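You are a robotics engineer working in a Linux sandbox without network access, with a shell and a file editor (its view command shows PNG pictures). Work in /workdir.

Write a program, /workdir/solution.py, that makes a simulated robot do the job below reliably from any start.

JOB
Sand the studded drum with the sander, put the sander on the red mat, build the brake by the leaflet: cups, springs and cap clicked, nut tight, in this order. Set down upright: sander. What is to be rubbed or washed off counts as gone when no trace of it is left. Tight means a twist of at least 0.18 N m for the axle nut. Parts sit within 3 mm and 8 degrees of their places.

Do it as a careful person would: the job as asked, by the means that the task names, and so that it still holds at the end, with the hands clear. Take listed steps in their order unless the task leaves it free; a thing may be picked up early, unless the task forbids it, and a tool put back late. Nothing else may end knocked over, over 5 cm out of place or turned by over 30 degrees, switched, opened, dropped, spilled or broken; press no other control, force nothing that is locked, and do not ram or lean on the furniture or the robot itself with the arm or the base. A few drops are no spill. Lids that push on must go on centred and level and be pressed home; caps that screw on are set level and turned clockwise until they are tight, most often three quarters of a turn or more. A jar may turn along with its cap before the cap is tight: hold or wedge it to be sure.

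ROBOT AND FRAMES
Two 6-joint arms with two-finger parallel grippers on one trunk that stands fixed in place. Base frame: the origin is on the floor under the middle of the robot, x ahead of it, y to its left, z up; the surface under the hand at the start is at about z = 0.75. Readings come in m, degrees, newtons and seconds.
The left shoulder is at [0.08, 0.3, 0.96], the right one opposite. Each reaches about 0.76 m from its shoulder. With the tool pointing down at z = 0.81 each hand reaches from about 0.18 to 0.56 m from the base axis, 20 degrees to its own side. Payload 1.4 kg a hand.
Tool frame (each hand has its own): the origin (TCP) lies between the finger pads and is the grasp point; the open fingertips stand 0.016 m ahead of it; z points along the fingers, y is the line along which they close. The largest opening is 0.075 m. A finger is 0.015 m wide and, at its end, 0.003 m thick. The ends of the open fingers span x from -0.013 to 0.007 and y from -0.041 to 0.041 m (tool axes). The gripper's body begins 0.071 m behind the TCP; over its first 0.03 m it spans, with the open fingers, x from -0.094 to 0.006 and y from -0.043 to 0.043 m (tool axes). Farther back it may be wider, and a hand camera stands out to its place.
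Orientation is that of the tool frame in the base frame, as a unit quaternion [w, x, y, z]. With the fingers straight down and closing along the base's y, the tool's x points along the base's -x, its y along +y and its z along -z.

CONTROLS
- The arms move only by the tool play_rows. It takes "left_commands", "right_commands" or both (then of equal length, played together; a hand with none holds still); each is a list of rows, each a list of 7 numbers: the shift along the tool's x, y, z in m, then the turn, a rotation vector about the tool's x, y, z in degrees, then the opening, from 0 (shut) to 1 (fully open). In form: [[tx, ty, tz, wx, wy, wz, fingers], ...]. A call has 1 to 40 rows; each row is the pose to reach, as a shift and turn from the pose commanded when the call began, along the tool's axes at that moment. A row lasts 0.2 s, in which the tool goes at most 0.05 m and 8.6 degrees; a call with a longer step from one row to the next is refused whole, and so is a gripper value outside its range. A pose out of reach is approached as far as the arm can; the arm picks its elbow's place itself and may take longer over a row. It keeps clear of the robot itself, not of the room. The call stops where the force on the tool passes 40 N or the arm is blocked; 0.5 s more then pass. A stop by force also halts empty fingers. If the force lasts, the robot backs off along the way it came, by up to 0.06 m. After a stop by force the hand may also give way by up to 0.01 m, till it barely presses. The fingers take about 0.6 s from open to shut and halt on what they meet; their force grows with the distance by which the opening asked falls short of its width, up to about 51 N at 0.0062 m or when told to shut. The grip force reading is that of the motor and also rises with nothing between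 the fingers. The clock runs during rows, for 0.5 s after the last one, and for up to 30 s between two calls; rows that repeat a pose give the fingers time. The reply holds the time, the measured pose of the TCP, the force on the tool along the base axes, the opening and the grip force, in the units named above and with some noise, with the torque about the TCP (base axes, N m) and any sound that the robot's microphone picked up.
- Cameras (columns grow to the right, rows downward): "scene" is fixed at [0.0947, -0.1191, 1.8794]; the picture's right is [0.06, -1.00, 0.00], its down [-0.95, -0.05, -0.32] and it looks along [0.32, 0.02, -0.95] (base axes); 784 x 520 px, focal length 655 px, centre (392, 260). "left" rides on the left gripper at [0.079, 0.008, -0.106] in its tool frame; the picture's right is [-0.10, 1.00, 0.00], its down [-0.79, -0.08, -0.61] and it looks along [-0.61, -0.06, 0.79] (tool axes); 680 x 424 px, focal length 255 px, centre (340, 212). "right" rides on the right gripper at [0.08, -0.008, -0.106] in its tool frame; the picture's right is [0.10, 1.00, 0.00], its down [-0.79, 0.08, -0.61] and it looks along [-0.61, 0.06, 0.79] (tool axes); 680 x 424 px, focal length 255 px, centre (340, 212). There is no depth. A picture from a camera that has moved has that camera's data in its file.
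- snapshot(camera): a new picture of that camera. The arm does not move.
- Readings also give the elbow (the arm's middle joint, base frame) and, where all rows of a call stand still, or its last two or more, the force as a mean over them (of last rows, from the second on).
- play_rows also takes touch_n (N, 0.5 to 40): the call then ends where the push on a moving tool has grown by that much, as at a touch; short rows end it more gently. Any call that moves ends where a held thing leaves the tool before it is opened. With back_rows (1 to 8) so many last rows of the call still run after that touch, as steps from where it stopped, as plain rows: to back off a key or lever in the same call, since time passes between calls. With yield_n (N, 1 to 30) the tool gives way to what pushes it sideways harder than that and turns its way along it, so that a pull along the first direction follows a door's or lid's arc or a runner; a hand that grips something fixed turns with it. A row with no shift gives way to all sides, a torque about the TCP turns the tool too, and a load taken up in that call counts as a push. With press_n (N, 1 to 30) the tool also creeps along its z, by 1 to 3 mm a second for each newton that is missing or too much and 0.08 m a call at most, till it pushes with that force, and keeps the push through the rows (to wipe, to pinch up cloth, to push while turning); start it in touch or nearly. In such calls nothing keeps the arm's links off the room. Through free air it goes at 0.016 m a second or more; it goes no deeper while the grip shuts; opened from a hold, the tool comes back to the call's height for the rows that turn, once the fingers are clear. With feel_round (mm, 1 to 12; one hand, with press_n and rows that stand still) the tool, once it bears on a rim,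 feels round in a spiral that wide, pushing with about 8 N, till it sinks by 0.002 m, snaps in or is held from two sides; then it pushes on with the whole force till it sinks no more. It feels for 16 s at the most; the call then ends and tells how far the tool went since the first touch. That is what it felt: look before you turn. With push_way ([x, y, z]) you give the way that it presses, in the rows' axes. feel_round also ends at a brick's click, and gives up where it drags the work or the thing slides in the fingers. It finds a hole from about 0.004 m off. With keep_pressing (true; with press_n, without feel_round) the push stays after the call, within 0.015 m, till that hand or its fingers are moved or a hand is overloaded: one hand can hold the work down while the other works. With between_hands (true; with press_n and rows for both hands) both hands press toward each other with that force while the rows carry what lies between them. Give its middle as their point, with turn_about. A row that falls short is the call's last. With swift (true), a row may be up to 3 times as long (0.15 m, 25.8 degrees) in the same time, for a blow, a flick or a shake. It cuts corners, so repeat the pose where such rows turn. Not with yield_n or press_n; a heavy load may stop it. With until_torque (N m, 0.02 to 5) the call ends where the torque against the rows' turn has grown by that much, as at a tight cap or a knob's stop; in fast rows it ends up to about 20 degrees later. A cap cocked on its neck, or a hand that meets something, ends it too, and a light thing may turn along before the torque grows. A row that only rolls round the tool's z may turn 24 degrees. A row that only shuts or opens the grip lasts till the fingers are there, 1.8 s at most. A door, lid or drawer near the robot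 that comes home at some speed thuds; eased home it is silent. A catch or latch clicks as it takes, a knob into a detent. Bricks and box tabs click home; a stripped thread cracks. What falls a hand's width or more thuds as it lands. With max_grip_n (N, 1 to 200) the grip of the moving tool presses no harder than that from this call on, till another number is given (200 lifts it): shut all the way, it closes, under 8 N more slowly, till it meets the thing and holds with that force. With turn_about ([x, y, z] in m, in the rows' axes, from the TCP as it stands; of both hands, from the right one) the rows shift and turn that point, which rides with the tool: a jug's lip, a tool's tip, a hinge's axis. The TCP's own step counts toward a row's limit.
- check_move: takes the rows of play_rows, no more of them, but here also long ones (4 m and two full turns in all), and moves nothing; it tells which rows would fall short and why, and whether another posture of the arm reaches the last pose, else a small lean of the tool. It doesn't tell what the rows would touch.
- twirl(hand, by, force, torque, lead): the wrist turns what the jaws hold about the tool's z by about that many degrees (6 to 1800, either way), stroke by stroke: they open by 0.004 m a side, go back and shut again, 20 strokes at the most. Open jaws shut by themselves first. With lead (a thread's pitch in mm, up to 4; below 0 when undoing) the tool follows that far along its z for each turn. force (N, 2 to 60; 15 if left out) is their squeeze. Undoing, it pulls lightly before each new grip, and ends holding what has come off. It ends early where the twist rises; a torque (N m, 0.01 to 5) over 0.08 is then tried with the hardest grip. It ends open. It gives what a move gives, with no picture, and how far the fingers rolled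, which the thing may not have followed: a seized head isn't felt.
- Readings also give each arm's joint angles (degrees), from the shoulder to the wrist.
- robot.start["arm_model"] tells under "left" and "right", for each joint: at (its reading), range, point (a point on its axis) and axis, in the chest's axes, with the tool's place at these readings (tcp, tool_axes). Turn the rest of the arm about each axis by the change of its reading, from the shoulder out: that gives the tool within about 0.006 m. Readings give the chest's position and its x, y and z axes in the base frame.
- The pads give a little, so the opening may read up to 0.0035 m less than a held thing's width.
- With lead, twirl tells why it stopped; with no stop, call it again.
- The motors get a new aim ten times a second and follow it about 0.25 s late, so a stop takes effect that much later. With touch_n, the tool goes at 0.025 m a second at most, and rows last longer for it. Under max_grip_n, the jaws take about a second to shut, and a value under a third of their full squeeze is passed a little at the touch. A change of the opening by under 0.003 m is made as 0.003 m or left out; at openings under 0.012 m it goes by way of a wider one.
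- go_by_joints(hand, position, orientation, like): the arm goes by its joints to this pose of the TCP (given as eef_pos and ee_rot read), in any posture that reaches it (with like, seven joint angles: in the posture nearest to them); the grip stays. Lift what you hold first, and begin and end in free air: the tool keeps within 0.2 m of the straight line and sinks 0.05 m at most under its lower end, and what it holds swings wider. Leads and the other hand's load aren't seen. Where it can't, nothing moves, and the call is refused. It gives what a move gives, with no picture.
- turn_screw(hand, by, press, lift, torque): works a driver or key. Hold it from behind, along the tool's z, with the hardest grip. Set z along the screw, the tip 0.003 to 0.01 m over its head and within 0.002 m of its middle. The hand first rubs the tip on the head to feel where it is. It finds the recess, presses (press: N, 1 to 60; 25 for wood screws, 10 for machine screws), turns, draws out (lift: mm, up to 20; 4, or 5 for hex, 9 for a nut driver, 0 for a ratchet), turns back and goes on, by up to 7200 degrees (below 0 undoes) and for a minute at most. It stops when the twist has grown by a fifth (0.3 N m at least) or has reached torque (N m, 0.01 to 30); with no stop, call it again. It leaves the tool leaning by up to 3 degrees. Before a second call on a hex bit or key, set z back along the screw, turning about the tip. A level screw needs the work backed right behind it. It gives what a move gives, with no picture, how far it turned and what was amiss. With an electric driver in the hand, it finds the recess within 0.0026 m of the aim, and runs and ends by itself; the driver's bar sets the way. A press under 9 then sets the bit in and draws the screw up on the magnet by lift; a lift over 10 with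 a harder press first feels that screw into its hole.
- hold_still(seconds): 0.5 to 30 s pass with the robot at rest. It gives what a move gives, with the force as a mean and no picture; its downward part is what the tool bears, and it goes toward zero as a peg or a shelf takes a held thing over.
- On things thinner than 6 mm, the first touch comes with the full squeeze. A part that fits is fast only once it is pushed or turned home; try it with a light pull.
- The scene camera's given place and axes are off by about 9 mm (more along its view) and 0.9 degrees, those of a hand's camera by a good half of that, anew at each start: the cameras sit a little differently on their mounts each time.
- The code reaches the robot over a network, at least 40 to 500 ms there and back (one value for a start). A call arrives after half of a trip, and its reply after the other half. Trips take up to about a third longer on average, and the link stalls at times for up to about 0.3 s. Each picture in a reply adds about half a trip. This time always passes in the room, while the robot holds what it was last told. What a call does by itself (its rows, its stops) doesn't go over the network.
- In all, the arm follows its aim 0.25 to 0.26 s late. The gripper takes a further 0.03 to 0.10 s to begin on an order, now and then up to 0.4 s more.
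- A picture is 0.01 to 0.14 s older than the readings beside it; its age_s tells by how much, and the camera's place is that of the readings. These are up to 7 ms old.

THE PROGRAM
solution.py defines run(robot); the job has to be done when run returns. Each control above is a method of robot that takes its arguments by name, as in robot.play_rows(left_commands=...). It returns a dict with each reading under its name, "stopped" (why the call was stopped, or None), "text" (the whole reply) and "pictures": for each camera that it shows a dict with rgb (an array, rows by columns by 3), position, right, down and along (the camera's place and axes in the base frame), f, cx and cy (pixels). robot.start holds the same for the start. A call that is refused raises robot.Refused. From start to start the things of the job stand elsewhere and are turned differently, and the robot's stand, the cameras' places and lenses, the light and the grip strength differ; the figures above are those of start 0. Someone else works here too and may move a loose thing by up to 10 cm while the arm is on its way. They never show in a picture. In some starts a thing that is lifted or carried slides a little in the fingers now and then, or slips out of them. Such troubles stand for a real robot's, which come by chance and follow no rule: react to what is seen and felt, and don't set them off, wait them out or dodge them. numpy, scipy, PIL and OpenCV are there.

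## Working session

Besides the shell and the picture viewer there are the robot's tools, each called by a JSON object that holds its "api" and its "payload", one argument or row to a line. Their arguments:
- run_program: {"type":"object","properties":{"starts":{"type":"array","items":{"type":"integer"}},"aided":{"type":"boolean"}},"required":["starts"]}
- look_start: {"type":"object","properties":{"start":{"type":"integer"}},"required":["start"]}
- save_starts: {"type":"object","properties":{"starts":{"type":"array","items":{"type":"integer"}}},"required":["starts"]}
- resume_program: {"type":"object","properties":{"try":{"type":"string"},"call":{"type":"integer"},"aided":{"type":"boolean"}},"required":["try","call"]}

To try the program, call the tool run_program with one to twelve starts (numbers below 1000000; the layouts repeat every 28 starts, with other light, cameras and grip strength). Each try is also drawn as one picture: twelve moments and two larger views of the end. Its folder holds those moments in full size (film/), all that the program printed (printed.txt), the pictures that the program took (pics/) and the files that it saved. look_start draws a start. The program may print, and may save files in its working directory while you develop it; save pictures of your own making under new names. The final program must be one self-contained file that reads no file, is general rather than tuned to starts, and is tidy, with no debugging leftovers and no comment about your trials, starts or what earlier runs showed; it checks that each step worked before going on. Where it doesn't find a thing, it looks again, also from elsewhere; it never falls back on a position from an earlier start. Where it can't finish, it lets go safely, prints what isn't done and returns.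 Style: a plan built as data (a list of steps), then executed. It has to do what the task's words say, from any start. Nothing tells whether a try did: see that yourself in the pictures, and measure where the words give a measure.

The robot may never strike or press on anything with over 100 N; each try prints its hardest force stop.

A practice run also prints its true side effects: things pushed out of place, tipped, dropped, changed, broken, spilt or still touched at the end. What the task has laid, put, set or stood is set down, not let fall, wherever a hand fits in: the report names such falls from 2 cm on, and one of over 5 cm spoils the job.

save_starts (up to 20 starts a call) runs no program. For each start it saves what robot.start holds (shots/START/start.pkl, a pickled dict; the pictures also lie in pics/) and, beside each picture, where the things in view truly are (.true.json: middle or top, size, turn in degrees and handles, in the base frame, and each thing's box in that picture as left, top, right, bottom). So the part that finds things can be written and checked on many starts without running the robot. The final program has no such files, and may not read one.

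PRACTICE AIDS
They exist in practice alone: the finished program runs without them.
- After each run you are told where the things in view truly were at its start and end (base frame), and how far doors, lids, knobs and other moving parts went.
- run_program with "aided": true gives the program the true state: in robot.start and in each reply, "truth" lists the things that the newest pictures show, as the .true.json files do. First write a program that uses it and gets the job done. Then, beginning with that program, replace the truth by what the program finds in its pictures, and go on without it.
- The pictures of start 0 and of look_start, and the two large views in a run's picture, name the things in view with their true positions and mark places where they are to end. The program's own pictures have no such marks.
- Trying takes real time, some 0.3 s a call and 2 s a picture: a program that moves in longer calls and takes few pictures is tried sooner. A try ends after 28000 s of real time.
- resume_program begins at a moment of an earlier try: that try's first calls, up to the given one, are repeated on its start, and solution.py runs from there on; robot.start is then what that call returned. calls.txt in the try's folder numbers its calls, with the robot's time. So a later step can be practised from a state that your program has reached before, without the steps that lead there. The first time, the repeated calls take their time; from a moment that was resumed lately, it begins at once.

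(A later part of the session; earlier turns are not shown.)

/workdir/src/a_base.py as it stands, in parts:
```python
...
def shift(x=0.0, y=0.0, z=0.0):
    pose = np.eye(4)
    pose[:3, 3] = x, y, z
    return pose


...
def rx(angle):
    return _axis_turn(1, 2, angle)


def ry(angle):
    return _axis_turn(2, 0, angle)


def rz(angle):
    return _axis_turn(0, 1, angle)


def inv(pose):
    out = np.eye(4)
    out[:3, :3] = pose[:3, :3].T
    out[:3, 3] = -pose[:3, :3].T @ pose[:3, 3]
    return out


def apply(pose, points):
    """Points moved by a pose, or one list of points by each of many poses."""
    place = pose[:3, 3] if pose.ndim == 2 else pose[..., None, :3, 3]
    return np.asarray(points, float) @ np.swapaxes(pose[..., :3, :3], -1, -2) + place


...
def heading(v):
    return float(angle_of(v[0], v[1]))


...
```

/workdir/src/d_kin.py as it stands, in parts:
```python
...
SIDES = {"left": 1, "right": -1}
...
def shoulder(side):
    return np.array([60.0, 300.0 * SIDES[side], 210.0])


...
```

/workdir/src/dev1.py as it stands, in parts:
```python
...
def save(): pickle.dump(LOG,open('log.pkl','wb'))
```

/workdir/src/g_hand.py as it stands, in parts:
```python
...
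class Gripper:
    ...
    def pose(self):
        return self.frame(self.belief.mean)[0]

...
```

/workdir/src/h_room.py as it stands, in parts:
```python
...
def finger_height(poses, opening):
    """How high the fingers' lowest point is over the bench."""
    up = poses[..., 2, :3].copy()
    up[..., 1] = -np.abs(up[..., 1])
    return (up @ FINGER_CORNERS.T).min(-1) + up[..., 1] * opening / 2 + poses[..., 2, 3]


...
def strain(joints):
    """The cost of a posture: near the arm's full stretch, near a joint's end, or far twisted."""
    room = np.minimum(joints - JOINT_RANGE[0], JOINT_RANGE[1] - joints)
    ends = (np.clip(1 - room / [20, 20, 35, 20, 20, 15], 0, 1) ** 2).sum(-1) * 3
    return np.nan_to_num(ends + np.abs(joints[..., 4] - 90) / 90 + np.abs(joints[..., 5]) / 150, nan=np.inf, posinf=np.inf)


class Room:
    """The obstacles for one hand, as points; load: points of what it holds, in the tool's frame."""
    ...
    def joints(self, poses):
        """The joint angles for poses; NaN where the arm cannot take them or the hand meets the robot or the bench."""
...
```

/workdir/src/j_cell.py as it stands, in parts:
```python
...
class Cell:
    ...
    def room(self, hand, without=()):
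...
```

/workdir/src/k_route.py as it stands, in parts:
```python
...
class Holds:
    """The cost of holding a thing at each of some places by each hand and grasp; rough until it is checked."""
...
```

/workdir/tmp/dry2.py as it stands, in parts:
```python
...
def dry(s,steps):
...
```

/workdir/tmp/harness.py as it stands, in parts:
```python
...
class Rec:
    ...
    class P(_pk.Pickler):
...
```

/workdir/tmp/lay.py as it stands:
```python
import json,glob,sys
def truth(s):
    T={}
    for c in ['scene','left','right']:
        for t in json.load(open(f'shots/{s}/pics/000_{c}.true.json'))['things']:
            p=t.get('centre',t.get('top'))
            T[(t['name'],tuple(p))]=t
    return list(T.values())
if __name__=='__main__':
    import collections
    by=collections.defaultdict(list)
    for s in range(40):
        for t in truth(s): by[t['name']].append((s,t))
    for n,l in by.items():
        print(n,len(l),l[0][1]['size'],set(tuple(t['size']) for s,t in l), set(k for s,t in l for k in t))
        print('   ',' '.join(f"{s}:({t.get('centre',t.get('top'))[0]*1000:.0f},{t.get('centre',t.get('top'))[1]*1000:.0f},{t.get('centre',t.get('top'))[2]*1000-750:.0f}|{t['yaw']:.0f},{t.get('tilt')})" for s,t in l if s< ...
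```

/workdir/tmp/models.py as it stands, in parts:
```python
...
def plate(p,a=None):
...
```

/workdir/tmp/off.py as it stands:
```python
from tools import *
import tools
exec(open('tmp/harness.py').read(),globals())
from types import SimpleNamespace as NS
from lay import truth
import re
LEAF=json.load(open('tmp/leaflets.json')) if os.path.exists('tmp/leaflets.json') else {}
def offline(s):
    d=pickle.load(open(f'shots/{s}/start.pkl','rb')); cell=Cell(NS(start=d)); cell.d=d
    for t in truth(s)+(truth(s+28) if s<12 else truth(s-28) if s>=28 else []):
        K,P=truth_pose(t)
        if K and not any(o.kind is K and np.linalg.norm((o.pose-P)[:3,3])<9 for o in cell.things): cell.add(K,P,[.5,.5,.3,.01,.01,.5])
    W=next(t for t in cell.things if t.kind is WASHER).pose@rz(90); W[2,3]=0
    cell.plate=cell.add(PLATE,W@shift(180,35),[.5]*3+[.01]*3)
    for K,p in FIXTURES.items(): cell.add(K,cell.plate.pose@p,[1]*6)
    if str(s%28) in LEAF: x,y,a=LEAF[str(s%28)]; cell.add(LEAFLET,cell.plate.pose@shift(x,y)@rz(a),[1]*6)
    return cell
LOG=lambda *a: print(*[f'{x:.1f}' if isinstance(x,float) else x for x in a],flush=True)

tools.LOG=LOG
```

```bash
cd /workdir; grep -h tint runs/059_start23/log.txt | sed -E 's/([0-9]\.[0-9]{2})[0-9]+/\1/g; s/\] \[.*//' | awk 'NR%3==0' | head -30; cat > tmp/why.py <<'E'
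"""why a route fails: python tmp/why.py starts step"""
import dry2; from dry2 import *
H0=Holds.__init__; ALL=[]
def hi(s,*a,**k): H0(s,*a,**k); s.b0=s.best.copy(); ALL.append(s)
Holds.__init__=hi
R0=tools.route
def rt(cell,thing,goals,fitting):
    ALL.clear()
    try: return R0(cell,thing,goals,fitting)
    except Failed:
        e,f,st=ALL[:3]; P=inv(cell.plate.pose)
        print(' plate',cell.plate.pose[:2,3].round(),thing.kind.name,'at',thing.pose[:3,3].round(),'yaw',round(heading(thing.pose[:3,0])),'dist',[round(np.linalg.norm((thing.pose[:3,3]-shoulder(s))[:2])) for s in SIDES],'az',round(heading(thing.pose[:3,3]-shoulder('left'))),
          'first n',(f.b0<1e9).sum(),(f.best<1e9).sum(),'ends n',(e.b0<1e9).sum(),(e.best<1e9).sum(),'stops',(st.best<1e9).sum())
        raise
tools.route=rt
for s in eval(sys.argv[1]): print(s,end=''); dry(s,eval(sys.argv[2])); print()
E
(OMP_NUM_THREADS=1 python tmp/why.py "[1,6,7,14,18,21,25,27]" "[8,9]" > tmp/w1.txt 2>&1 &  OMP_NUM_THREADS=1 python tmp/why.py "[2,16,21,26,4,10]" "[3,17]" > tmp/w2.txt 2>&1; wait); cat tmp/w1.txt tmp/w2.txt | grep -v '^$'
```

```text
[83] tint [nan, 0.57, 0.62, 0.56, 0.68, 0.80, nan, nan
[113] tint [nan, -0.05, 0.58, 0.55, 0.68, 0.79, 0.72, nan
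[119] tint [nan, nan, 0.56, 0.56, 0.68, 0.79, 0.75, 0.68
[172] tint [nan, nan, 0.51, 0.52, 0.66, 0.76, 0.74, 0.68
[242] tint [nan, nan, 0.58, 0.57, 0.70, 0.80, 0.75, 0.67
[302] tint [0.01, -0.07, 0.60, 0.56, 0.69, 0.77, 0.75, 0.68
[355] tint [0.02, -0.05, 0.60, 0.56, 0.70, 0.79, 0.75, 0.69
[406] tint [0.00, -0.07, 0.57, 0.56, 0.68, 0.76, 0.74, 0.69
[457] tint [0.01, nan, 0.57, 0.55, 0.68, 0.77, 0.75, 0.69
[507] tint [0.01, -0.07, 0.57, 0.55, 0.68, 0.77, 0.75, 0.70
[558] tint [0.01, nan, 0.56, 0.55, 0.68, 0.76, 0.75, 0.69
1 plate [545.  70.] spring at [736. 344.   5.] yaw -35 dist [677, 933] az 4 first n 8 0 ends n 112 111 stops 58306
6 plate [495. 120.] spring at [595. 320.  16.] yaw -90 dist [535, 819] az 2 first n 194 0 ends n 122 86 stops 41012
7 plate [545.  70.] spring at [645. 270.  16.] yaw -90 dist [586, 817] az -3 first n 200 0 ends n 112 65 stops 40355
14 plate [545. 120.] spring at [645. 320.  16.] yaw -90 dist [585, 852] az 2 first n 202 0 ends n 108 73 stops 56352
18 plate [495. 170.] spring at [595. 370.  16.] yaw -90 dist [540, 857] az 7 first n 180 0 ends n 102 46 stops 44531
 plate [495. 170.] spring at [595. 370.  16.] yaw -90 dist [540, 857] az 7 first n 180 0 ends n 114 75 stops 45892
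21 plate [545. 120.] spring at [778. 396.   5.] yaw 5 dist [725, 1000] az 8 first n 0 0 ends n 108 108 stops 50060
25 plate [545. 170.] spring at [704. 381.   5.] yaw -94 dist [649, 938] az 7 first n 0 0 ends n 96 96 stops 47101
 plate [545. 170.] spring at [704. 381.   5.] yaw -94 dist [649, 938] az 7 first n 0 0 ends n 106 106 stops 45871
27 plate [595. 120.] spring at [709. 287.   5.] yaw 70 dist [649, 875] az -1 first n 0 0 ends n 104 104 stops 49334
2 plate [445. 120.] wheel cylinder at [223. 292.   0.] yaw -157 dist [163, 614] az -3 first n 0 0 ends n 64 64 stops 16965
16 plate [545.  70.] wheel cylinder at [790. 369.   0.] yaw 2 dist [733, 990] az 5 first n 0 0 ends n 31 31 stops 15381
21 plate [545. 120.] wheel cylinder at [795. 331.   0.] yaw -169 dist [736, 969] az 2 first n 0 0 ends n 28 28 stops 15092
26
4 plate [595. 120.] cap at [769. 375.   0.] yaw 109 dist [713, 979] az 6 first n 0 0 ends n 10 10 stops 109
10 plate [495.  70.] cap at [769. 292.   0.] yaw -95 dist [709, 924] az -1 first n 0 0 ends n 14 14 stops 110
```

```bash
cd /workdir; cat src/f_parts.py; cat src/d_kin.py | head -50
```

```text
# ---------------------------------------------------------------------------------------------
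# The things of the job. The plate's x points from the anchor pins to the cylinder's pocket.
# ---------------------------------------------------------------------------------------------

DECK, COLLAR_TOP, SHOULDER_TOP, SPINDLE_TOP = 45.3, 70.5, 137.9, 156.4
ANCHOR, HOLD_DOWN, SPRING_HOLE, POCKET = (-55.2, 16.1), (0.1, 56.45), (37.0, 43.3), 56.0
ANCHOR_TOP, HOLD_DOWN_TOP, SHOE_WEB, DRUM_FOOT = 66.4, 68.7, 59.3, 42.7

PLATE_SHAPE = joined(
    lathe([(0, 36.3, 0), (100.45, 36.3, 1), (100.45, 45.3, 1), (97.55, 45.3, 3), (97.55, 38.2, 0), (71.8, 38.2, 0),
           (71.8, DECK, 0), (0, DECK, 0)], OLIVE, 96, 3),
    lathe([(0, DECK, 0), (14, DECK, 1), (14, COLLAR_TOP, 1), (9.93, COLLAR_TOP, 0), (9.93, SHOULDER_TOP - 1, 1),
           (8.93, SHOULDER_TOP, 1), (6.6, SHOULDER_TOP, 0), (6.6, SPINDLE_TOP - 1.5, 1), (5.1, SPINDLE_TOP, 1),
           (0, SPINDLE_TOP, 0)], GREY),
    *(pin(4.92, DECK, ANCHOR_TOP, 2, GREY).placed(shift(ANCHOR[0], s * ANCHOR[1])) for s in (1, -1)),
    *(pin(2.24, DECK, HOLD_DOWN_TOP, 1, GREY).placed(shift(HOLD_DOWN[0], s * HOLD_DOWN[1])) for s in (1, -1)),
    unmatched(prism(box(-75, 75, -75, 75), 0, 11, RED)))

CYLINDER_BOOT = lathe([(0, 13.1, 0), (9.45, 13.1, 0), (9.45, 16.55, 1), (6.95, 18.95, 1), (0, 18.95, 0)], BLACK)
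CYLINDER_SHAPE = joined(
    joined(lathe([(0, -13.1, 0), (9.8, -13.1, 2), (10.85, -12.1, 1), (10.85, 12.1, 1), (9.8, 13.1, 2), (0, 13.1, 0)], STEEL),
           CYLINDER_BOOT, CYLINDER_BOOT.placed(rx(180))).placed(shift(z=16) @ ry(90)),
    prism(box(-11.75, 11.75, -9.6, 9.6), 0, 10.1, STEEL, marks=(1, 2)))

# The right shoe about the plate's axis, with z = 0 in the middle of its web; the left one is the same turned over.
SHOE_SHAPE = joined(
    prism(np.r_[arc(66, 207.3, 333.7, 24), [(64.1, -20.3), (48.5, -20.3)], arc(45.3, 324.5, 215, 16),
                arc(10.4, 23.4, 203.9, 5, (-55, -15.7))], -1.4, 1.4, BLACK, [ring(5.37, 20, (-55, -15.7))], (1, 1), 1.5),
    prism(np.r_[arc(68.5, 207.3, 333.7, 24), arc(66, 333.7, 207.3, 24)], -14, 14, BLACK, marks=(1, 1)),
    prism(np.r_[arc(71.9, 211.8, 329.5, 24), arc(68.5, 329.5, 211.8, 24)], -13.5, 13.5, CREAM, marks=(1, 3))
).placed(shift(-0.07, -0.88) @ rz(-0.49))

CUP_SHAPE = lathe([(2.75, 0, 0), (8.5, 0, 0), (8.5, 1.8, 1), (6.3, 1.8, 0), (6.3, 10.2, 0), (8.5, 10.2, 0), (8.5, 12, 3),
                   (2.75, 12, 3), (2.75, 0, 0)], BRASS, 48, 1.5)

# The spring about its coil's middle, hooks down.
SPRING_HOOK = rod((24, 0, 0.2), (42.6, 0, -5.05), 1.3, RED) + rod((42.6, 0, -5.05), (43.3, 0, -13), 1.3, RED)
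SPRING_SHAPE = joined(lathe([(0, -24, 0), (5.1, -24, 1), (5.1, 24, 1), (0, 24, 0)], RED).placed(ry(90)),
                      SPRING_HOOK, SPRING_HOOK.placed(rz(180)))

BEARING_SHAPE = lathe([(10.1, 0, 0), (21, 0, 0), (21, 12, 3), (18.45, 12, 3), (18.45, 11.4, 0), (13.15, 11.4, 0),
                       (13.15, 12, 3), (10.1, 12, 3), (10.1, 0, 0)], STEEL)
SPACER_SHAPE = lathe([(10.3, 0, 0), (13.35, 0, 1), (13.35, 44, 2), (10.3, 44, 3), (10.3, 0, 0)], BLACK)
WASHER_SHAPE = lathe([(7.4, 0, 0), (16, 0, 0), (16, 3, 3), (7.4, 3, 3), (7.4, 0, 0)], STEEL)
NUT_SHAPE = prism(ring(12.6, 6), 0, 12, BRASS, [ring(7.2, 24)], (1, 3), 1.5)
CAP_SHAPE = lathe([(0, 0, 0), (29.5, 0, 0), (29.5, 7.3, 3), (24.85, 7.3, 0), (24.85, 25.4, 3), (20.5, 30, 1), (0, 30, 0)], STEEL)

CONE = np.array([(74.85, 45.1), (48.5, 66.8)])
STUD, STUD_WIDTH, STUD_ANGLES = 38.05, 9.2, (45, 135, 225, 315)
DRUM_SHAPE = joined(
    unmatched(lathe([(0, 0, 0), (94, 0, 0), (94, 12, 0), (89, 44, 0), (*CONE[0], 0), (*CONE[1], 0), (0, 60, 0)], STEEL)),
    lathe([(*CONE[1], 0), (47.5, 66, 0), (27.8, 66, 0), (27.8, 95, 1), (26.8, 96, 2), (21.15, 96, 2), (21.15, 85.1, 0),
           (14.7, 85.1, 2), (14.7, 60, 0), (0, 60, 0)], STEEL),
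    *(pin(STUD_WIDTH / 2, 66, 87.4, 0.3, GOLD).placed(rz(angle) @ shift(STUD)) for angle in STUD_ANGLES))
RUST_SHAPE = lathe([(CONE[0, 0] + 0.5, CONE[0, 1], 0), (*CONE[0], 2), (*CONE[1], 2), (CONE[1, 0] - 0.5, CONE[1, 1], 0)], RUST, 96, 3)

SANDER_SHAPE = (prism(box(-30, 30, -16, 16), 0, 15.1, BLACK, marks=(1, 1))
                + prism(box(-28.5, 28.5, -14, 14), 15.1, 36, YELLOW, marks=(2, 1)))
MAT_SHAPE = prism(box(-48, 48, -36, 36), 0, 5, RED, marks=(1, 1), spacing=3)

RACK_SHAPE = joined(prism(box(-45, 45, -16, 16), 0, 10.7, CREAM),
                    *(prism(box(x - 2, x + 2, -16, 16), 10.7, 14, CREAM, marks=(0, 2)) for x in (-38, -22, 22, 38)))
STAND_SHAPE = lathe([(0, 0, 0), (30, 0, 0), (30, 3, 0), (11, 3, 0), (11, 12, 0), (0, 12, 0)], CREAM)
LEAFLET_SHAPE = (prism([(-96, 0), (-94, 0), (55, 265), (53, 265)], -210, 210, WHITE, marks=(1, 1), spacing=6)
                 + unmatched(prism([(-90, 0), (96, 0), (45, 170)], -205, 205, WHITE))).placed(rx(90))

# ---------------------------------------------------------------------------------------------
# The arms' kinematics. Joints: base, shoulder, elbow, wrist pitch, wrist swing, roll.
# ---------------------------------------------------------------------------------------------

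SIDES = {"left": 1, "right": -1}
UPPER_ARM, FOREARM, FOREARM_BEND, WRIST = 264.0, 252.3, 13.78, 74.0
TCP_FROM_WRIST = np.array([44.0, 0.0, 166.4])
LINK_MASSES = {1: (1.2, (0, 0, 132)), 2: (0.8, (0, 0, 130)), 3: (0.4, (-20, 0, 50)), 4: (0.4, (0, 0, 20)),
               5: (0.7, (10, 0, 80))}


def shoulder(side):
    return np.array([60.0, 300.0 * SIDES[side], 210.0])


def link_poses(side, joints):
    """The poses of the six links, each with its origin on its joint's axis, and of the tool."""
    s, joints = SIDES[side], np.moveaxis(joints, -1, 0)
    steps = (shift(*shoulder(side)) @ rz(-s * joints[0]), shift(20) @ ry(joints[1]),
             shift(z=UPPER_ARM) @ ry(joints[2] - FOREARM_BEND), shift(z=FOREARM) @ ry(joints[3] + FOREARM_BEND),
             shift(z=WRIST) @ rx(s * (90 - joints[4])), rz(-s * joints[5]), shift(*TCP_FROM_WRIST))
    return list(itertools.accumulate(steps, np.matmul))


def forward(side, joints):
    return link_poses(side, joints)[-1]


def inverse(side, pose):
    """The joint angles for one or many poses of the tool, elbow up; NaN where the arm is too short."""
    s = SIDES[side]
    x, y, z = np.moveaxis(pose[..., :3, 3] - pose[..., :3, :3] @ TCP_FROM_WRIST - shoulder(side), -1, 0)
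    base = angle_of(x, y)
    local = rz(-base) @ pose
    pitch = angle_of(local[..., 2, 2], local[..., 0, 2]) % 360
    local = ry(-pitch) @ local
    swing = angle_of(local[..., 2, 2], -local[..., 1, 2])
    local = rx(-swing) @ local
    roll = angle_of(local[..., 0, 0], local[..., 1, 0])
    out = np.hypot(x, y) - 20 - WRIST * np.sin(np.radians(pitch))
    up = z - WRIST * np.cos(np.radians(pitch))
    cosine = (out ** 2 + up ** 2 - UPPER_ARM ** 2 - FOREARM ** 2) / (2 * UPPER_ARM * FOREARM)
    bend = np.arccos(np.where(np.abs(cosine) <= 1, cosine, np.nan))
    upper = angle_of(up, out) - angle_of(UPPER_ARM + FOREARM * cosine, FOREARM * np.sin(bend))
    elbow = np.degrees(bend) + FOREARM_BEND
    return np.stack([-s * base, upper, elbow, pitch - upper - elbow, 90 - s * swing, -s * roll], -1)


def screws(side, links):
```

```bash
cd /workdir; cat > tmp/reach.py <<'E'
from off import *
cell=offline(0); h=cell.hands[0]; room=Room(h,np.array([[0,0,-500.]]))
pitch,swing,roll=np.mgrid[-40:91:3,-45:46:15,-115:116:10].reshape(3,-1)
A=rz(swing)@ry(180-pitch)@rz(roll)
for z in (0,5,12,26):
  for lo,hi in ((0,6),(10,16),(20,26),(30,46),(50,76),(80,120)):
    out=[]
    for rs in (range(780,600,-3),range(80,300,3)):
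      for r in rs:
        m=(abs(roll)>=lo)&(abs(roll)<=hi); P=A[m].copy(); P[:,:3,3]=0
        tip=apply(P,[[0,0,16.]])[:,0]; P[:,:3,3]=shoulder('left')*[1,1,0]+[r,0,0]-tip
        P[:,2,3]+=z+.5-finger_height(P,10)
        c=strain(room.joints(P)); k=c.argmin()
        if c[k]<1e9: out.append((r,int(pitch[m][k]),int(swing[m][k]),int(roll[m][k]),round(c[k],1))); break
    print(z,lo,hi,*out)
print(shoulder('left'))
E
OMP_NUM_THREADS=1 python tmp/reach.py | sed 's/np.float64//g'
```

```text
0 0 6 (699, 50, 0, -5, (2.0)) (119, -40, 0, -5, (0.0))
0 10 16 (702, 50, 0, -15, (2.7)) (113, -40, -30, 15, (0.2))
0 20 26 (711, 53, 0, -25, (2.2)) (104, -40, -30, 25, (0.3))
0 30 46 (729, 56, -15, 45, (2.8)) (89, -40, -15, 45, (0.3))
0 50 76 (765, 71, -15, 75, (3.1)) (89, -40, 0, -65, (0.5))
0 80 120 (768, 74, -15, 85, (3.5)) (89, -40, 0, -85, (0.6))
5 0 6 (711, 53, 0, -5, (2.5)) (119, -40, 0, -5, (0.0))
5 10 16 (711, 53, 0, -15, (2.4)) (113, -40, -30, 15, (0.2))
5 20 26 (711, 53, 0, -25, (2.1)) (104, -40, -30, 25, (0.3))
5 30 46 (738, 59, -15, 45, (3.0)) (89, -40, -15, 45, (0.3))
5 50 76 (768, 77, -15, 75, (2.7)) (89, -40, 0, -65, (0.5))
5 80 120 (771, 77, -15, 95, (3.4)) (89, -40, 0, -85, (0.6))
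12 0 6 (720, 56, 0, -5, (2.3)) (119, -40, 0, -5, (0.0))
12 10 16 (720, 56, 0, -15, (2.2)) (113, -40, -30, 15, (0.2))
12 20 26 (723, 56, 0, -25, (2.8)) (104, -40, -30, 25, (0.3))
12 30 46 (744, 62, -15, 45, (2.6)) (89, -40, -15, 45, (0.3))
12 50 76 (771, 80, -15, 75, (2.8)) (86, -40, 0, -55, (0.4))
12 80 120 (774, 80, -15, 105, (4.4)) (89, -40, 0, -85, (0.6))
26 0 6 (729, 59, 0, -5, (2.3)) (119, -40, 0, -5, (0.0))
26 10 16 (738, 62, 0, -15, (2.4)) (113, -40, -30, 15, (0.2))
26 20 26 (738, 62, 0, -25, (2.2)) (104, -40, -30, 25, (0.3))
26 30 46 (759, 68, -15, 45, (3.1)) (89, -40, -15, 45, (0.3))
26 50 76 (777, 83, -15, 65, (3.4)) (86, -40, 0, -55, (0.4))
26 80 120 (777, 80, -15, 95, (3.6)) (89, -40, 0, -85, (0.6))
[ 60. 300. 210.]
```

```bash
cd /workdir; cat > tmp/reach2.py <<'E'
from off import *
cell=offline(0); h=cell.hands[0]; room=Room(h,np.array([[0,0,-500.]]))
tilt,pitch=np.mgrid[-90:91:10,-70:91:4].reshape(2,-1)
for name,zc,op in (('cyl',16,30),('spr',5.2,16)):
  for yaw in (0,20,40,65,90):
    out=[]
    for skew in (0,12,24,36):
      A=np.concatenate([rz(yaw)@rx(tilt)@rz(s*skew)@ry(180-pitch)@shift(z=-13) for s in (1,-1)])
      for r in range(790,500,-3):
        P=shift(60+r,300,zc)@A
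        lift=np.clip(.3-finger_height(P,op),0,None); P[:,2,3]+=lift
        c=strain(room.joints(P))+np.where(lift>2.5,np.inf,0); k=c.argmin()
        if c[k]<1e9: out.append(f'sk{skew}: {r} t{tilt[k%len(tilt)]} p{pitch[k%len(tilt)]} s{1-2*(k//len(tilt))} c{c[k]:.1f}'); break
    print(name,yaw,' | '.join(out))
for t in truth(22)+[]: print(t['name'],np.round(np.array(t.get('centre',t.get('top')))*1000)[:2],end='; ')
E
OMP_NUM_THREADS=1 python tmp/reach2.py
```

```text
cyl 0 sk0: 712 t0 p54 s1 c2.5 | sk12: 727 t-40 p62 s1 c2.8 | sk24: 754 t-60 p86 s1 c2.4 | sk36: 739 t-60 p90 s1 c3.2
cyl 20 sk0: 733 t-50 p50 s1 c3.0 | sk12: 748 t-50 p62 s1 c2.9 | sk24: 763 t-90 p82 s1 c3.4 | sk36: 742 t-90 p78 s1 c2.7
cyl 40 sk0: 751 t-50 p50 s1 c2.5 | sk12: 754 t-70 p46 s1 c2.8 | sk24: 760 t-80 p62 s1 c3.2 | sk36: 754 t-90 p62 s1 c5.0
cyl 65 sk0: 754 t-60 p30 s1 c2.7 | sk12: 763 t-70 p38 s1 c3.4 | sk24: 757 t-80 p50 s1 c5.0 | sk36: 730 t-60 p22 s1 c4.2
cyl 90 sk0: 763 t-70 p10 s1 c2.7 | sk12: 763 t-70 p18 s1 c3.5 | sk24: 754 t-60 p14 s-1 c2.6 | sk36: 745 t-60 p6 s-1 c2.4
spr 0 sk0: 697 t0 p50 s1 c2.1 | sk12: 694 t0 p50 s1 c2.4 | sk24: 682 t0 p50 s1 c2.3 | sk36: 667 t0 p50 s1 c3.2
spr 20 sk0: 688 t0 p50 s1 c2.6 | sk12: 697 t0 p50 s-1 c2.6 | sk24: 697 t0 p50 s-1 c2.2 | sk36: 691 t0 p50 s-1 c2.4
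spr 40 sk0: 658 t0 p50 s1 c2.9 | sk12: 679 t0 p50 s-1 c2.8 | sk24: 691 t0 p50 s-1 c2.4 | sk36: 697 t0 p50 s-1 c2.2
spr 65 sk0: 610 t-10 p34 s1 c2.8 | sk12: 628 t0 p50 s-1 c3.3 | sk24: 655 t0 p50 s-1 c2.7 | sk36: 676 t0 p50 s-1 c2.5
spr 90 sk0: 574 t-10 p10 s1 c2.9 | sk12: 625 t-20 p2 s1 c3.3 | sk24: 625 t-20 p6 s1 c5.3 | sk36: 631 t-10 p34 s-1 c2.7
sander [449. 123.]; studded drum [663. 164.]; red mat [552.  28.]; wheel cylinder [526. 510.]; relined shoe [150. 602.]; wheel bearing [278. 352.]; relined shoe [188. 480.]; wheel bearing [391. 201.]; spacer tube [338. 503.]; axle washer [339. 247.]; hold-down cup [ 75. 450.]; hold-down cup [ 50. 511.]; return spring [329. 569.]; return spring [354. 662.]; axle nut [431. 254.]; dust cap [310. 737.]; 
```

```bash
cd /workdir; python - <<'E'
from PIL import Image
ims=[Image.open(f'shots/{s}/pics/000_scene.png') for s in (22,21,16,18)]
W=Image.new('RGB',(1200,800))
for k,i in enumerate(ims): W.paste(i.resize((600,400)),(600*(k%2),400*(k//2)))
W.save('tmp/m1.png')
E
```

```text
(no output)
```

View /workdir/tmp/m1.png

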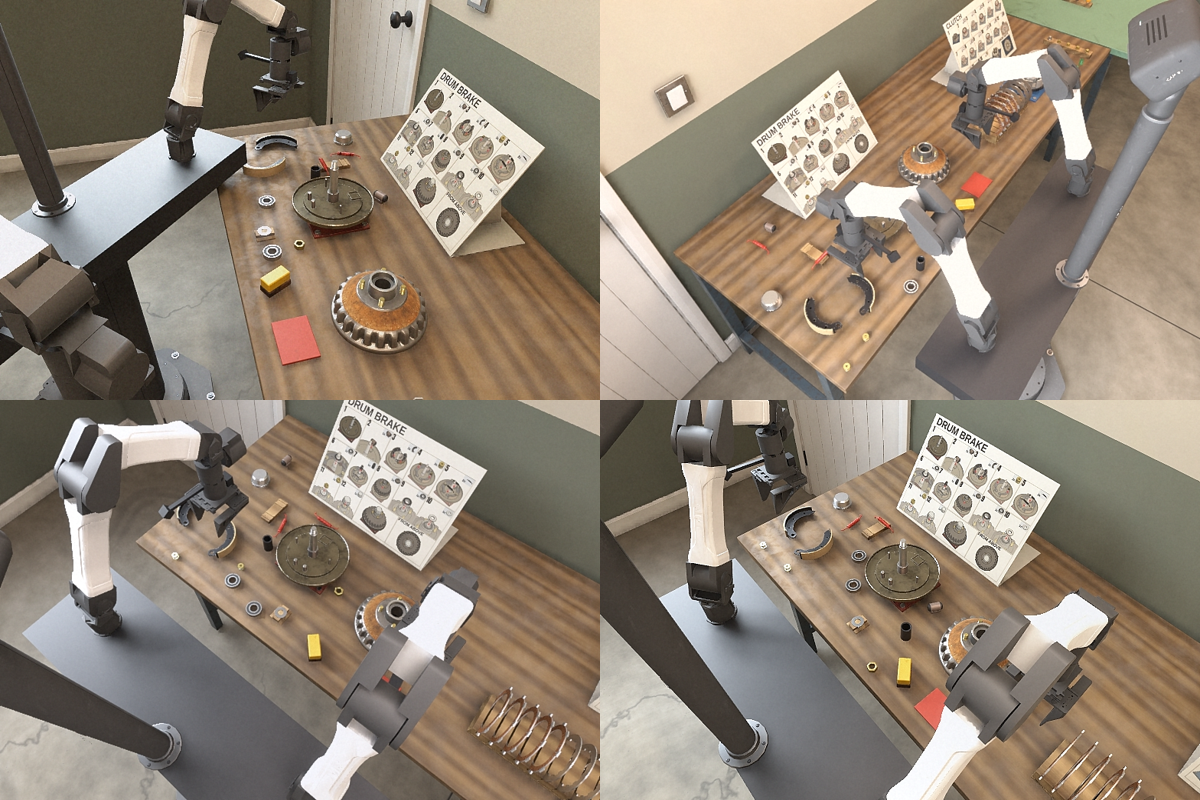

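```bash
cd /workdir; sed -n '/^class Belief/,$p' src/e_belief.py; grep -n "fetch(\|route(\|Holds(" src/*.py | grep -v "^src/dev"
```

```text
class Belief:
    def __init__(self):
        self.mean, self.cov, self.blocks = np.zeros(0), np.zeros((0, 0)), {}

    def reset(self, key, sigma, mean=0.0):
        """Forgets a block of unknowns, or makes a new one."""
        if key not in self.blocks:
            self.blocks[key] = slice(len(self.mean), len(self.mean) + len(sigma))
            self.mean, self.cov = np.pad(self.mean, (0, len(sigma))), np.pad(self.cov, (0, len(sigma)))
        self.fade(key, np.zeros(len(sigma)), sigma)
        self.mean[self.blocks[key]] = mean

    def fade(self, key, kept, sigma):
        """Keeps a share of each unknown of a block and adds fresh doubt."""
        block = self.blocks[key]
        self.mean[block] *= kept
        self.cov[block] *= np.reshape(kept, (-1, 1))
        self.cov[:, block] *= kept
        self.cov[block, block] += np.diag(np.square(sigma))

    def stepped(self, x, key, pose, pivot, outer=None):
        """The frame at a pose within an outer one, moved by a block's step along and about a pivot's axes."""
        block = self.blocks[key]
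        parent, motion = outer(x) if outer else (np.eye(4), np.zeros((6, len(x))))
        motion[:, block] += adjoint(parent @ pivot @ shift(*x[block][:3]))
        return parent @ pivot @ step_pose(x[block]) @ inv(pivot) @ pose, motion

    def slid(self, picture, camera, sight, reach):
        """The unknowns, changed so that a sight lies where its whole outline fits best, within a reach in pixels."""
        (pose,), chain = self.relative(self.mean, camera, [sight])
        outline = Outline(picture, sight.shape, pose)
        slopes = outline.slopes(pose) @ chain
        offsets = outline.across @ outline.slide(reach)[0]
        return self.mean + self.cov @ np.linalg.solve(slopes.T @ slopes @ self.cov + 30 * np.eye(len(self.mean)), slopes.T @ offsets)

    def fit(self, picture, camera, sights, hiders=NO_FACES, reach=0, spreads=SPREADS):
        """The belief as it would be after laying the sights on the picture."""
        x = self.slid(picture, camera, sights[0], reach) if reach else self.mean.copy()
        size = 7 * len(sights)
        doubt = np.diag(np.concatenate([sight.doubt for sight in sights]) ** 2)
        extra = np.zeros(size)
        for spread in spreads:
            poses, chain = self.relative(x, camera, sights)
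            faces = [apply(pose, sight.shape.faces) for sight, pose in zip(sights, poses)]
            fixed = apply(inv(camera(self.mean)[0]), hiders)
            outlines = [Outline(picture, sight.shape, pose, np.concatenate([fixed] + faces[:k] + faces[k + 1:]))
                        .search(2 * spread + 1) for k, (sight, pose) in enumerate(zip(sights, poses))]
            prior = chain @ self.cov @ chain.T + doubt
            origin = chain @ (x - self.mean)
            all_slopes = [outline.slopes(pose) for outline, pose in zip(outlines, poses)]
            for _ in range(4):
                steps = chain @ (x - self.mean) + extra
                weight, pull, scores = np.zeros((size, size)), np.zeros(size), []
                for k, (outline, slopes) in enumerate(zip(outlines, all_slopes)):
                    block = slice(7 * k, 7 * k + 7)
                    gaps = slopes @ (steps - origin)[block]
                    targets, weights = outline.targets(gaps, spread)
                    scores.append(weights.sum() / max(len(gaps), 1))
                    weights = weights / (1 + spread) ** 2 * 2
                    weight[block, block] = slopes.T @ (slopes * weights[:, None])
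                    pull[block] = slopes.T @ (weights * (targets - gaps))
                gain = np.linalg.inv(np.eye(size) + weight @ prior)
                drive = gain @ (pull + weight @ steps)
                x, extra = self.mean + self.cov @ chain.T @ drive, doubt @ drive
        linked = self.cov @ chain.T
        cov = self.cov - linked @ gain @ weight @ linked.T
        return Fit(x, (cov + cov.T) / 2, scores, [len(outline.index) for outline in outlines],
                   float(np.sqrt(drive @ prior @ drive)))

    @staticmethod
    def relative(x, camera, sights):
        eye, eye_motion = camera(x)
        poses, chain = [], np.zeros((len(sights), 7, len(x)))
        for k, sight in enumerate(sights):
            pose, motion = sight.frame(x)
            poses.append(inv(eye) @ pose)
            chain[k, :6] = adjoint(inv(pose)) @ (motion - eye_motion)
        return poses, chain.reshape(-1, len(x))

    def accept(self, fit):
        self.mean, self.cov = fit.mean, fit.cov


@dataclass
class Fit:
    mean: np.ndarray
    cov: np.ndarray
    scores: list      # for each sight, the share of its edge samples that met an edge
    counts: list      # for each sight, the number of its edge samples in view
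    surprise: float   # how far the unknowns moved, in standard deviations


@dataclass
class Sight:
    """A shape that rides on a frame."""
    shape: Shape
    frame: object

    @property
    def doubt(self):
        """The error of the model itself, as a step and as a swell of the outline in pixels."""
        reach = np.ptp(self.shape.points, axis=0).max() / 2
        return np.r_[[0.12] * 3, [np.degrees(0.12 / reach)] * 3, 0.25]


class Thing:
    """A thing of some kind; it stands on the bench or rides on a holder (a hand or another thing)."""

    def __init__(self, belief, kind, pose, sigma):
        self.belief, self.kind = belief, kind
        self.put(pose, sigma)

    def put(self, pose, sigma, holder=None, pivot=None):
        """Starts afresh from a pose within the holder, with doubts along and about a pivot's axes."""
        self.base, self.holder = pose, holder
        self.pivot = shift(*apply(pose, self.kind.middle)) if pivot is None else pivot
        self.belief.reset(self, sigma)

    def loosen(self, sigma):
        self.belief.fade(self, np.ones(6), sigma)

    def frame(self, x):
        return self.belief.stepped(x, self, self.base, self.pivot, self.holder and self.holder.frame)

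    @property
    def pose(self):
        return self.frame(self.belief.mean)[0]

    @property
    def sight(self):
        return Sight(self.kind.shape, self.frame)


src/k_route.py:84:def route(cell, thing, goals, fitting):
src/k_route.py:93:    ends = Holds(rooms, pairs, np.array([goals]), *((3, last_costs, True) if fitting else (kind.spare,)))
src/k_route.py:94:    first = Holds(rooms, pairs, (thing.pose @ kind.turns)[None], kind.spare, own_costs)
src/k_route.py:100:    stops = Holds(rooms, pairs, np.array(spots)[:, None] @ kind.turns, kind.spare)
src/l_moves.py:76:def fetch(cell, thing, goals, fitting=True):
src/l_moves.py:79:        leg = route(cell, thing, goals, fitting)
src/l_moves.py:94:    leg = fetch(cell, thing, (np.array(spots)[:, None] @ thing.kind.turns[::len(thing.kind.turns) // 12 + 1]).reshape(-1, 4, 4), False)
src/l_moves.py:239:    holds = Holds(rooms, pairs, places[None], 0, [touch.cost + hand.parked / 2 for hand, touch in pairs])
src/n_drum.py:75:    holds = Holds({hand: cell.room(hand, [drum]) for hand in cell.hands}, pairs, np.stack([drum.pose, goal])[:, None] @ DRUM.turns,
src/r_job.py:14:    hand = fetch(cell, cell.the(SANDER), shift(*drum.pose[:2, 3], 100) @ rz(outward) @ spins(4)).hand
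src/r_job.py:27:    leg = fetch(cell, sander, mat.pose @ shift(z=5) @ spins(24), False)
src/r_job.py:63:    leg = fetch(cell, thing, cell.plate.pose @ seat.poses)
```

```bash
cd /workdir; cat src/n_drum.py
```

```text
# ---------------------------------------------------------------------------------------------
# The drum is too heavy for one hand. It is slid to where both reach it and carried by two studs.
# ---------------------------------------------------------------------------------------------

STUD_GRASPS = np.array([rz(45) @ shift(STUD) @ rz(180 + skew) @ pinch(68.5, pitch, 12)
                        for skew in (0, -10, 10, -20, 20) for pitch in (42, 48, 54, 61, 66)])
STUD_COSTS = np.repeat([0, 0.05, 0.05, 0.2, 0.2], 5)
BOTH_GRASPS = spins(2)[:, None] @ STUD_GRASPS
CARRY_HEIGHT, DRUM_RADIUS, BORE_FOOT, STUD_GRIP = SPINDLE_TOP + 16, 94.0, 41.0, 76.0
MOVABLE = (NUT, BEARING, CAP)
PAYLOAD, TRIM_RANGE = 13.7, np.array([10, 10, 0, 4, 4, 0])


def carry_plan(cell, drum, places, costs):
    """The best of some places to lift the drum from, with each hand's grasp and the pose to seat it in."""
    rooms = [cell.room(hand, [drum]) for hand in cell.hands]
    seats = cell.plate.pose @ shift(z=DRUM_FOOT) @ spins(36)

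    def strains(poses):
        high = poses.copy()
        high[:, 2, 3] = CARRY_HEIGHT
        return np.stack([strain(room.joints(np.stack([poses, high])[:, :, None] @ grasps)).max(0) + STUD_COSTS
                         for room, grasps in zip(rooms, BOTH_GRASPS)], 1)

    picks, ends = strains(places), strains(seats)
    bounds, checked = costs + picks.min(2).sum(1), np.zeros(len(places), bool)
    while bounds.min() < np.inf:
        k = bounds.argmin()
        for room, grasps, own in zip(rooms, BOTH_GRASPS, picks[k]) if not checked[k] else ():
            tools = places[k] @ grasps
            gaps = np.minimum(room.free(tools, 20), room.free(backed(tools, 45), 20))
            own += np.where(gaps > 6, np.clip(1 - gaps / 20, 0, 1), np.inf)
        both = picks[k] + ends
        turned = np.abs(wrap(angle_of(*seats[:, :2, 0].T) - heading(places[k, :3, 0]))) / 200
        totals = both.min(2).sum(1) + turned
        if checked[k]:
            LOG("carry plan", bounds[k], apply(inv(cell.plate.pose), places[k, :3, 3]), heading(places[k, :3, 0]), both[totals.argmin()].argmin(1), totals.argmin() * 10)
            return places[k], BOTH_GRASPS[[0, 1], both[totals.argmin()].argmin(1)], seats[totals.argmin()]
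        bounds[k], checked[k] = costs[k] + totals.min(), True
    return None


def path_gaps(drum, goals, points):
    """How near some points come to the drum on its straight way to each of some spots."""
    ways, points = goals - drum.pose[:2, 3], points - drum.pose[:2, 3]
    shares = np.clip(ways @ points.T / np.maximum(np.square(ways).sum(1, keepdims=True), 1), 0, 1)
    return np.linalg.norm(points - shares[..., None] * ways[:, None], axis=2).min(1) - DRUM_RADIUS


def in_the_way(cell, drum, goals):
    return {thing: path_gaps(drum, goals, apply(thing.pose, thing.kind.points[::len(thing.kind.points) // 400 + 1])[:, :2])
            for thing in cell.things if thing is not drum and not thing.holder}


def lifting_place(cell, drum):
    """Where to slide the drum to; small things that lie in the way count against a spot."""
    spots = apply(cell.plate.pose, np.mgrid[-170:41:15, -260:-99:15, 0:1].reshape(3, -1).T)[:, :2]
    costs = np.linalg.norm(spots - drum.pose[:2, 3], axis=1) / 400
    for thing, gaps in in_the_way(cell, drum, spots).items():
        costs += np.where(gaps > min(10, gaps.max() - 2), np.clip(1 - gaps / 25, 0, 1) / 2, 1.5 if thing.kind in MOVABLE else np.inf)
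    spots, costs = spots[costs < np.inf], costs[costs < np.inf]
    turns = np.arange(-45, 315, 10)
    places = np.array([shift(*spot) @ rz(heading(drum.pose[:3, 0]) + turns) for spot in spots]).reshape(-1, 4, 4)
    plan = carry_plan(cell, drum, places, np.add.outer(costs, np.abs(wrap(turns, 90)) / 90).ravel())
    if plan is None:
        raise Failed("there is no place where both hands can lift the drum")
    return plan[0] @ rz(-90 * round(heading((inv(drum.pose) @ plan[0])[:3, 0]) / 90))


def slide_drum(cell, drum, goal):
    """Draws the drum along the bench by its hub."""
    pairs = [(hand, grasp) for hand in cell.hands for grasp in DRUM.grasps]
    holds = Holds({hand: cell.room(hand, [drum]) for hand in cell.hands}, pairs, np.stack([drum.pose, goal])[:, None] @ DRUM.turns,
                  DRUM.spare, [grasp.cost for _, grasp in pairs])
    for turned, pair in zip(*np.unravel_index(holds.costs.sum(0).argsort(None)[:80], holds.costs.shape[1:])):
        hand, grasp = pairs[pair]
        if holds.costs[:, turned, pair].sum() < np.inf and holds.rooms[hand].free(holds.tools[:, turned, pair], 70).min() > 6:
            break
    else:
        raise Failed("no hand can slide the drum")
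    goal = goal @ DRUM.turns[turned]
    grip(cell, drum, Leg(hand, grasp, drum.pose @ DRUM.turns[turned], goal, True))
    force, hand.bears = 6.0, GRIP_POINT
    for _ in range(40):
        before, rest = drum.pose, pose_step(inv(drum.pose) @ goal) * [1, 1, 0, 0, 0, 1]
        distance = np.linalg.norm(rest[:2])
        LOG("slide", force, rest, hand.force, TT(drum))
        if distance < 6 and abs(rest[5]) < 5:
            break
        level = shift(*before[:2, 3]) @ rz(heading(before[:3, 0]))
        hand.push = force * level[:3, :3] @ rest[:3] / max(distance, 8)
        step = step_pose(np.r_[rest[:3] * min(1, 15 / distance), 0, 0, np.clip(rest[5], -10, 10)])
        if hand.jump(hand.lead([hand.joints_for(tool_for(hand, level @ step))])[0]):
            break
        moved = np.linalg.norm(pose_step(inv(before) @ drum.pose))
        force = min(force + np.clip((8 - moved) / 5, -1, 1), 13)
    hand.push = np.zeros(3)
    hand.jump(hand.joints.copy())
    let_go(hand, DRUM.spare)
    drum.put(shift(*drum.pose[:2, 3]) @ rz(heading(drum.pose[:3, 0])), RESTING)
    cell.back_off(hand, 50)
    if not cell.look(hand, [drum], 16):
        raise Lost(drum)


class Yoke:
    """Both hands as one holder of the drum."""

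    def __init__(self, cell, drum):
        self.cell, self.drum, self.hands, self.trim = cell, drum, cell.hands, np.zeros(6)
        self.place, self.holds = drum.pose, [inv(drum.pose) @ hand.pose for hand in cell.hands]

    def frame(self, x):
        poses, motions = zip(*(hand.frame(x) for hand in self.hands))
        points = [apply(pose, GRIP_POINT) for pose in poses]
        moves = [motion[:3].T + np.cross(np.radians(motion[3:].T), point) for motion, point in zip(motions, points)]
        middle, span = (points[0] + points[1]) / 2, points[0] - points[1]
        axis, up = unit(span), unit(np.cross(span, poses[1][:3, 1] - poses[0][:3, 1]))
        pose = shift(*middle)
        pose[:3, :3] = np.c_[axis, np.cross(up, axis), up]
        spin = (np.degrees(np.cross(span, moves[0] - moves[1])) / (span @ span)
                + np.outer(axis @ (motions[0][3:] + motions[1][3:]), axis) / 2)
        return pose, np.c_[(moves[0] + moves[1]) / 2 - np.cross(np.radians(spin), middle), spin].T

    def step(self, goal, calm=True):
        """The hands, in turn, take the aims that bring the drum to a pose; calm: it is left to come to rest."""
        middle = shift(*apply(goal, [0, 0, STUD_GRIP]))
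        command, now = middle @ step_pose(self.trim) @ inv(middle) @ goal, self.drum.pose
        for hand, hold in zip(self.hands, self.holds):
            way, target = hand.joints_for(goal @ hold) - hand.joints_for(now @ hold), hand.joints_for(command @ hold)
            hand.ahead = np.clip(0.4 * hand.ahead + 2 * way, -FRICTION, FRICTION)
            trouble = hand.jump(target + hand.ahead - hand.burden(target) / STIFFNESS)
            self.cell.other(hand).read(hand.reply)
            if trouble or hand.opening < STUD_WIDTH / 2:
                raise Lost(self.drum)
        if calm:
            reply = self.cell.robot.hold_still(seconds=0.5)
            for hand in self.hands:
                hand.read(reply)
        LOG("y", *[p.round(1) for p in [pose_step(inv(self.cell.plate.pose) @ x) for x in (goal, self.drum.pose)]], *[(round(float(h.weight), 1), h.force.round().astype(int).tolist(), int(h.joints[2])) for h in self.hands], TT(self.drum))

    def learn(self, goal, gain=0.5):
        """Corrects the hands' shares of the weight, and the trim, by how far the drum hangs from a pose."""
        middle, pose = shift(*apply(goal, [0, 0, STUD_GRIP])), self.drum.pose
        miss = pose_step(inv(middle) @ goal @ inv(pose) @ middle)
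        self.trim = np.clip(self.trim + gain * miss * [1, 1, 0, 1, 1, 0], -TRIM_RANGE, TRIM_RANGE)
        for hand, hold in zip(self.hands, self.holds):
            low = apply(goal @ hold, GRIP_POINT)[2] - apply(pose @ hold, GRIP_POINT)[2]
            hand.weight = min(hand.weight + np.clip(0.08 * gain * low, -1.5, 1.5), PAYLOAD)

    def go(self, goal, pace=25.0):
        start = self.drum.pose
        count = int(np.ceil(row_count(start, goal, pace)))
        for k in range(1, count + 1):
            pose = between(start, goal, k / count)
            self.step(pose, k == count)
            self.learn(pose, 0.25)

    def settle(self, goal, tolerance, tries):
        """Tolerances: sideways at the drum's bore, in height, and of its tilt. Tells whether they were met."""
        for attempt in range(tries + 1):
            miss = pose_step(inv(goal @ shift(z=BORE_FOOT)) @ self.drum.pose @ shift(z=BORE_FOOT))
            met = np.less([np.hypot(*miss[:2]), abs(miss[2]), np.hypot(*miss[3:5])], tolerance).all()
            if met or attempt == tries:
                return met
            self.learn(goal)
            self.step(goal)

    def look(self):
        self.drum.loosen([0.3, 0.3, 0.3, 0.3, 0.5, 0.3])
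        for camera in *self.hands, self.cell.watcher:
            self.cell.look(camera, [self.drum])

    def bear(self, weights):
        """Takes up the drum's weight, or gives it over to what is under the drum."""
        pose = self.drum.pose
        for weight in weights:
            for hand in self.hands:
                hand.weight, hand.push = weight, np.zeros(3)
            self.step(pose, False)


class Lowering(Insertion):
    """The insertion of the drum, which hangs in the yoke."""

    def at(self, height, aside=(0, 0)):
        return self.cell.plate.pose @ shift(*aside, height) @ self.goal

    def look(self):
        self.hand.look()

    def hover(self, height, aside, tolerance, tries):
        self.hand.settle(self.at(height, aside), (*tolerance, 1.0), tries)

    def approach(self):
        yoke, top = self.hand, CARRY_HEIGHT - DRUM_FOOT
        yoke.go(shift(z=CARRY_HEIGHT - self.thing.pose[2, 3]) @ self.thing.pose)
        yoke.settle(shift(z=CARRY_HEIGHT - self.thing.pose[2, 3]) @ self.thing.pose, (10, 6, 3), 4)
        yoke.go(self.at(top))
        for height, tolerance in ((top, 5), (top - 42, 3), (self.seat.entry + 18, 1.5)):
            yoke.go(self.at(height))
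            self.look()
            self.hover(height, (0, 0), (tolerance, 4), 6)
        return np.eye(2) / 2.5

    def rise(self, height, aside):
        for hand in self.cell.hands:
            hand.push = np.zeros(3)
        self.hand.step(self.at(height, aside))

    def sink(self, aside, force=3.0, step=8.0):
        before = self.off[2]
        for hand in self.cell.hands:
            hand.push = -(force - 2) / 2 * UP
        self.hand.step(self.at(max(before - step, -2), aside))
        return before - self.off[2]

    def withdraw(self):
        """Takes the drum back to where it stood."""
        yoke = self.hand
        self.rise(self.off[2], self.off[:2])
        for pose in (self.at(CARRY_HEIGHT - DRUM_FOOT), shift(z=CARRY_HEIGHT) @ yoke.place, shift(z=15) @ yoke.place):
            yoke.go(pose)
        yoke.go(shift(z=-2) @ yoke.place, 6)
        yoke.bear((7, 3, 0))


def take_drum(cell, drum, place, grasps):
    drum.base = drum.base @ inv(drum.pose) @ place
    for hand, grasp in zip(cell.hands, grasps):
        cell.travel(hand, backed(drum.pose @ grasp, 45), 40)
        if not cell.look(hand, [drum], 24):
            raise Lost(drum)
        hand.go(backed(drum.pose @ grasp, 26), 12, STUD_WIDTH + 10)
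        cell.look(hand, [drum])
        hand.settle(backed(drum.pose @ grasp, 24), GRIP_POINT, (1.5, 3), 4)
        hand.go(drum.pose @ grasp, 6)
        hand.settle(drum.pose @ grasp, GRIP_POINT, (1.5, 1.2))
        hand.play([hand.aim], 0)
        LOG("stud", pose_step(inv(drum.pose @ grasp) @ hand.pose), hand.opening)
        hand.stays, hand.bears = True, GRIP_POINT
        if not -5 < hand.opening - STUD_WIDTH < 3:
            raise Lost(drum)
    yoke = Yoke(cell, drum)
    cell.hands[0].read(cell.hands[1].reply)
    drum.put(inv(yoke.frame(cell.belief.mean)[0]) @ drum.pose, [1, 1, 1, 0.5, 1, 1], yoke)
    yoke.look()
    return yoke


def leave_drum(cell, drum, pose, holder, sigma):
    """The hands let go of the studs and draw back."""
    hands = [hand for hand in cell.hands if hand.stays]
    for hand in hands:
        hand.weight, hand.push, hand.stays = 0.0, np.zeros(3), False
        hand.jump(hand.joints.copy())
    for hand in hands:
        hand.play([hand.aim], STUD_WIDTH + 10)
    drum.put(pose, sigma, holder)
    for hand in hands:
        cell.back_off(hand, 45)
```

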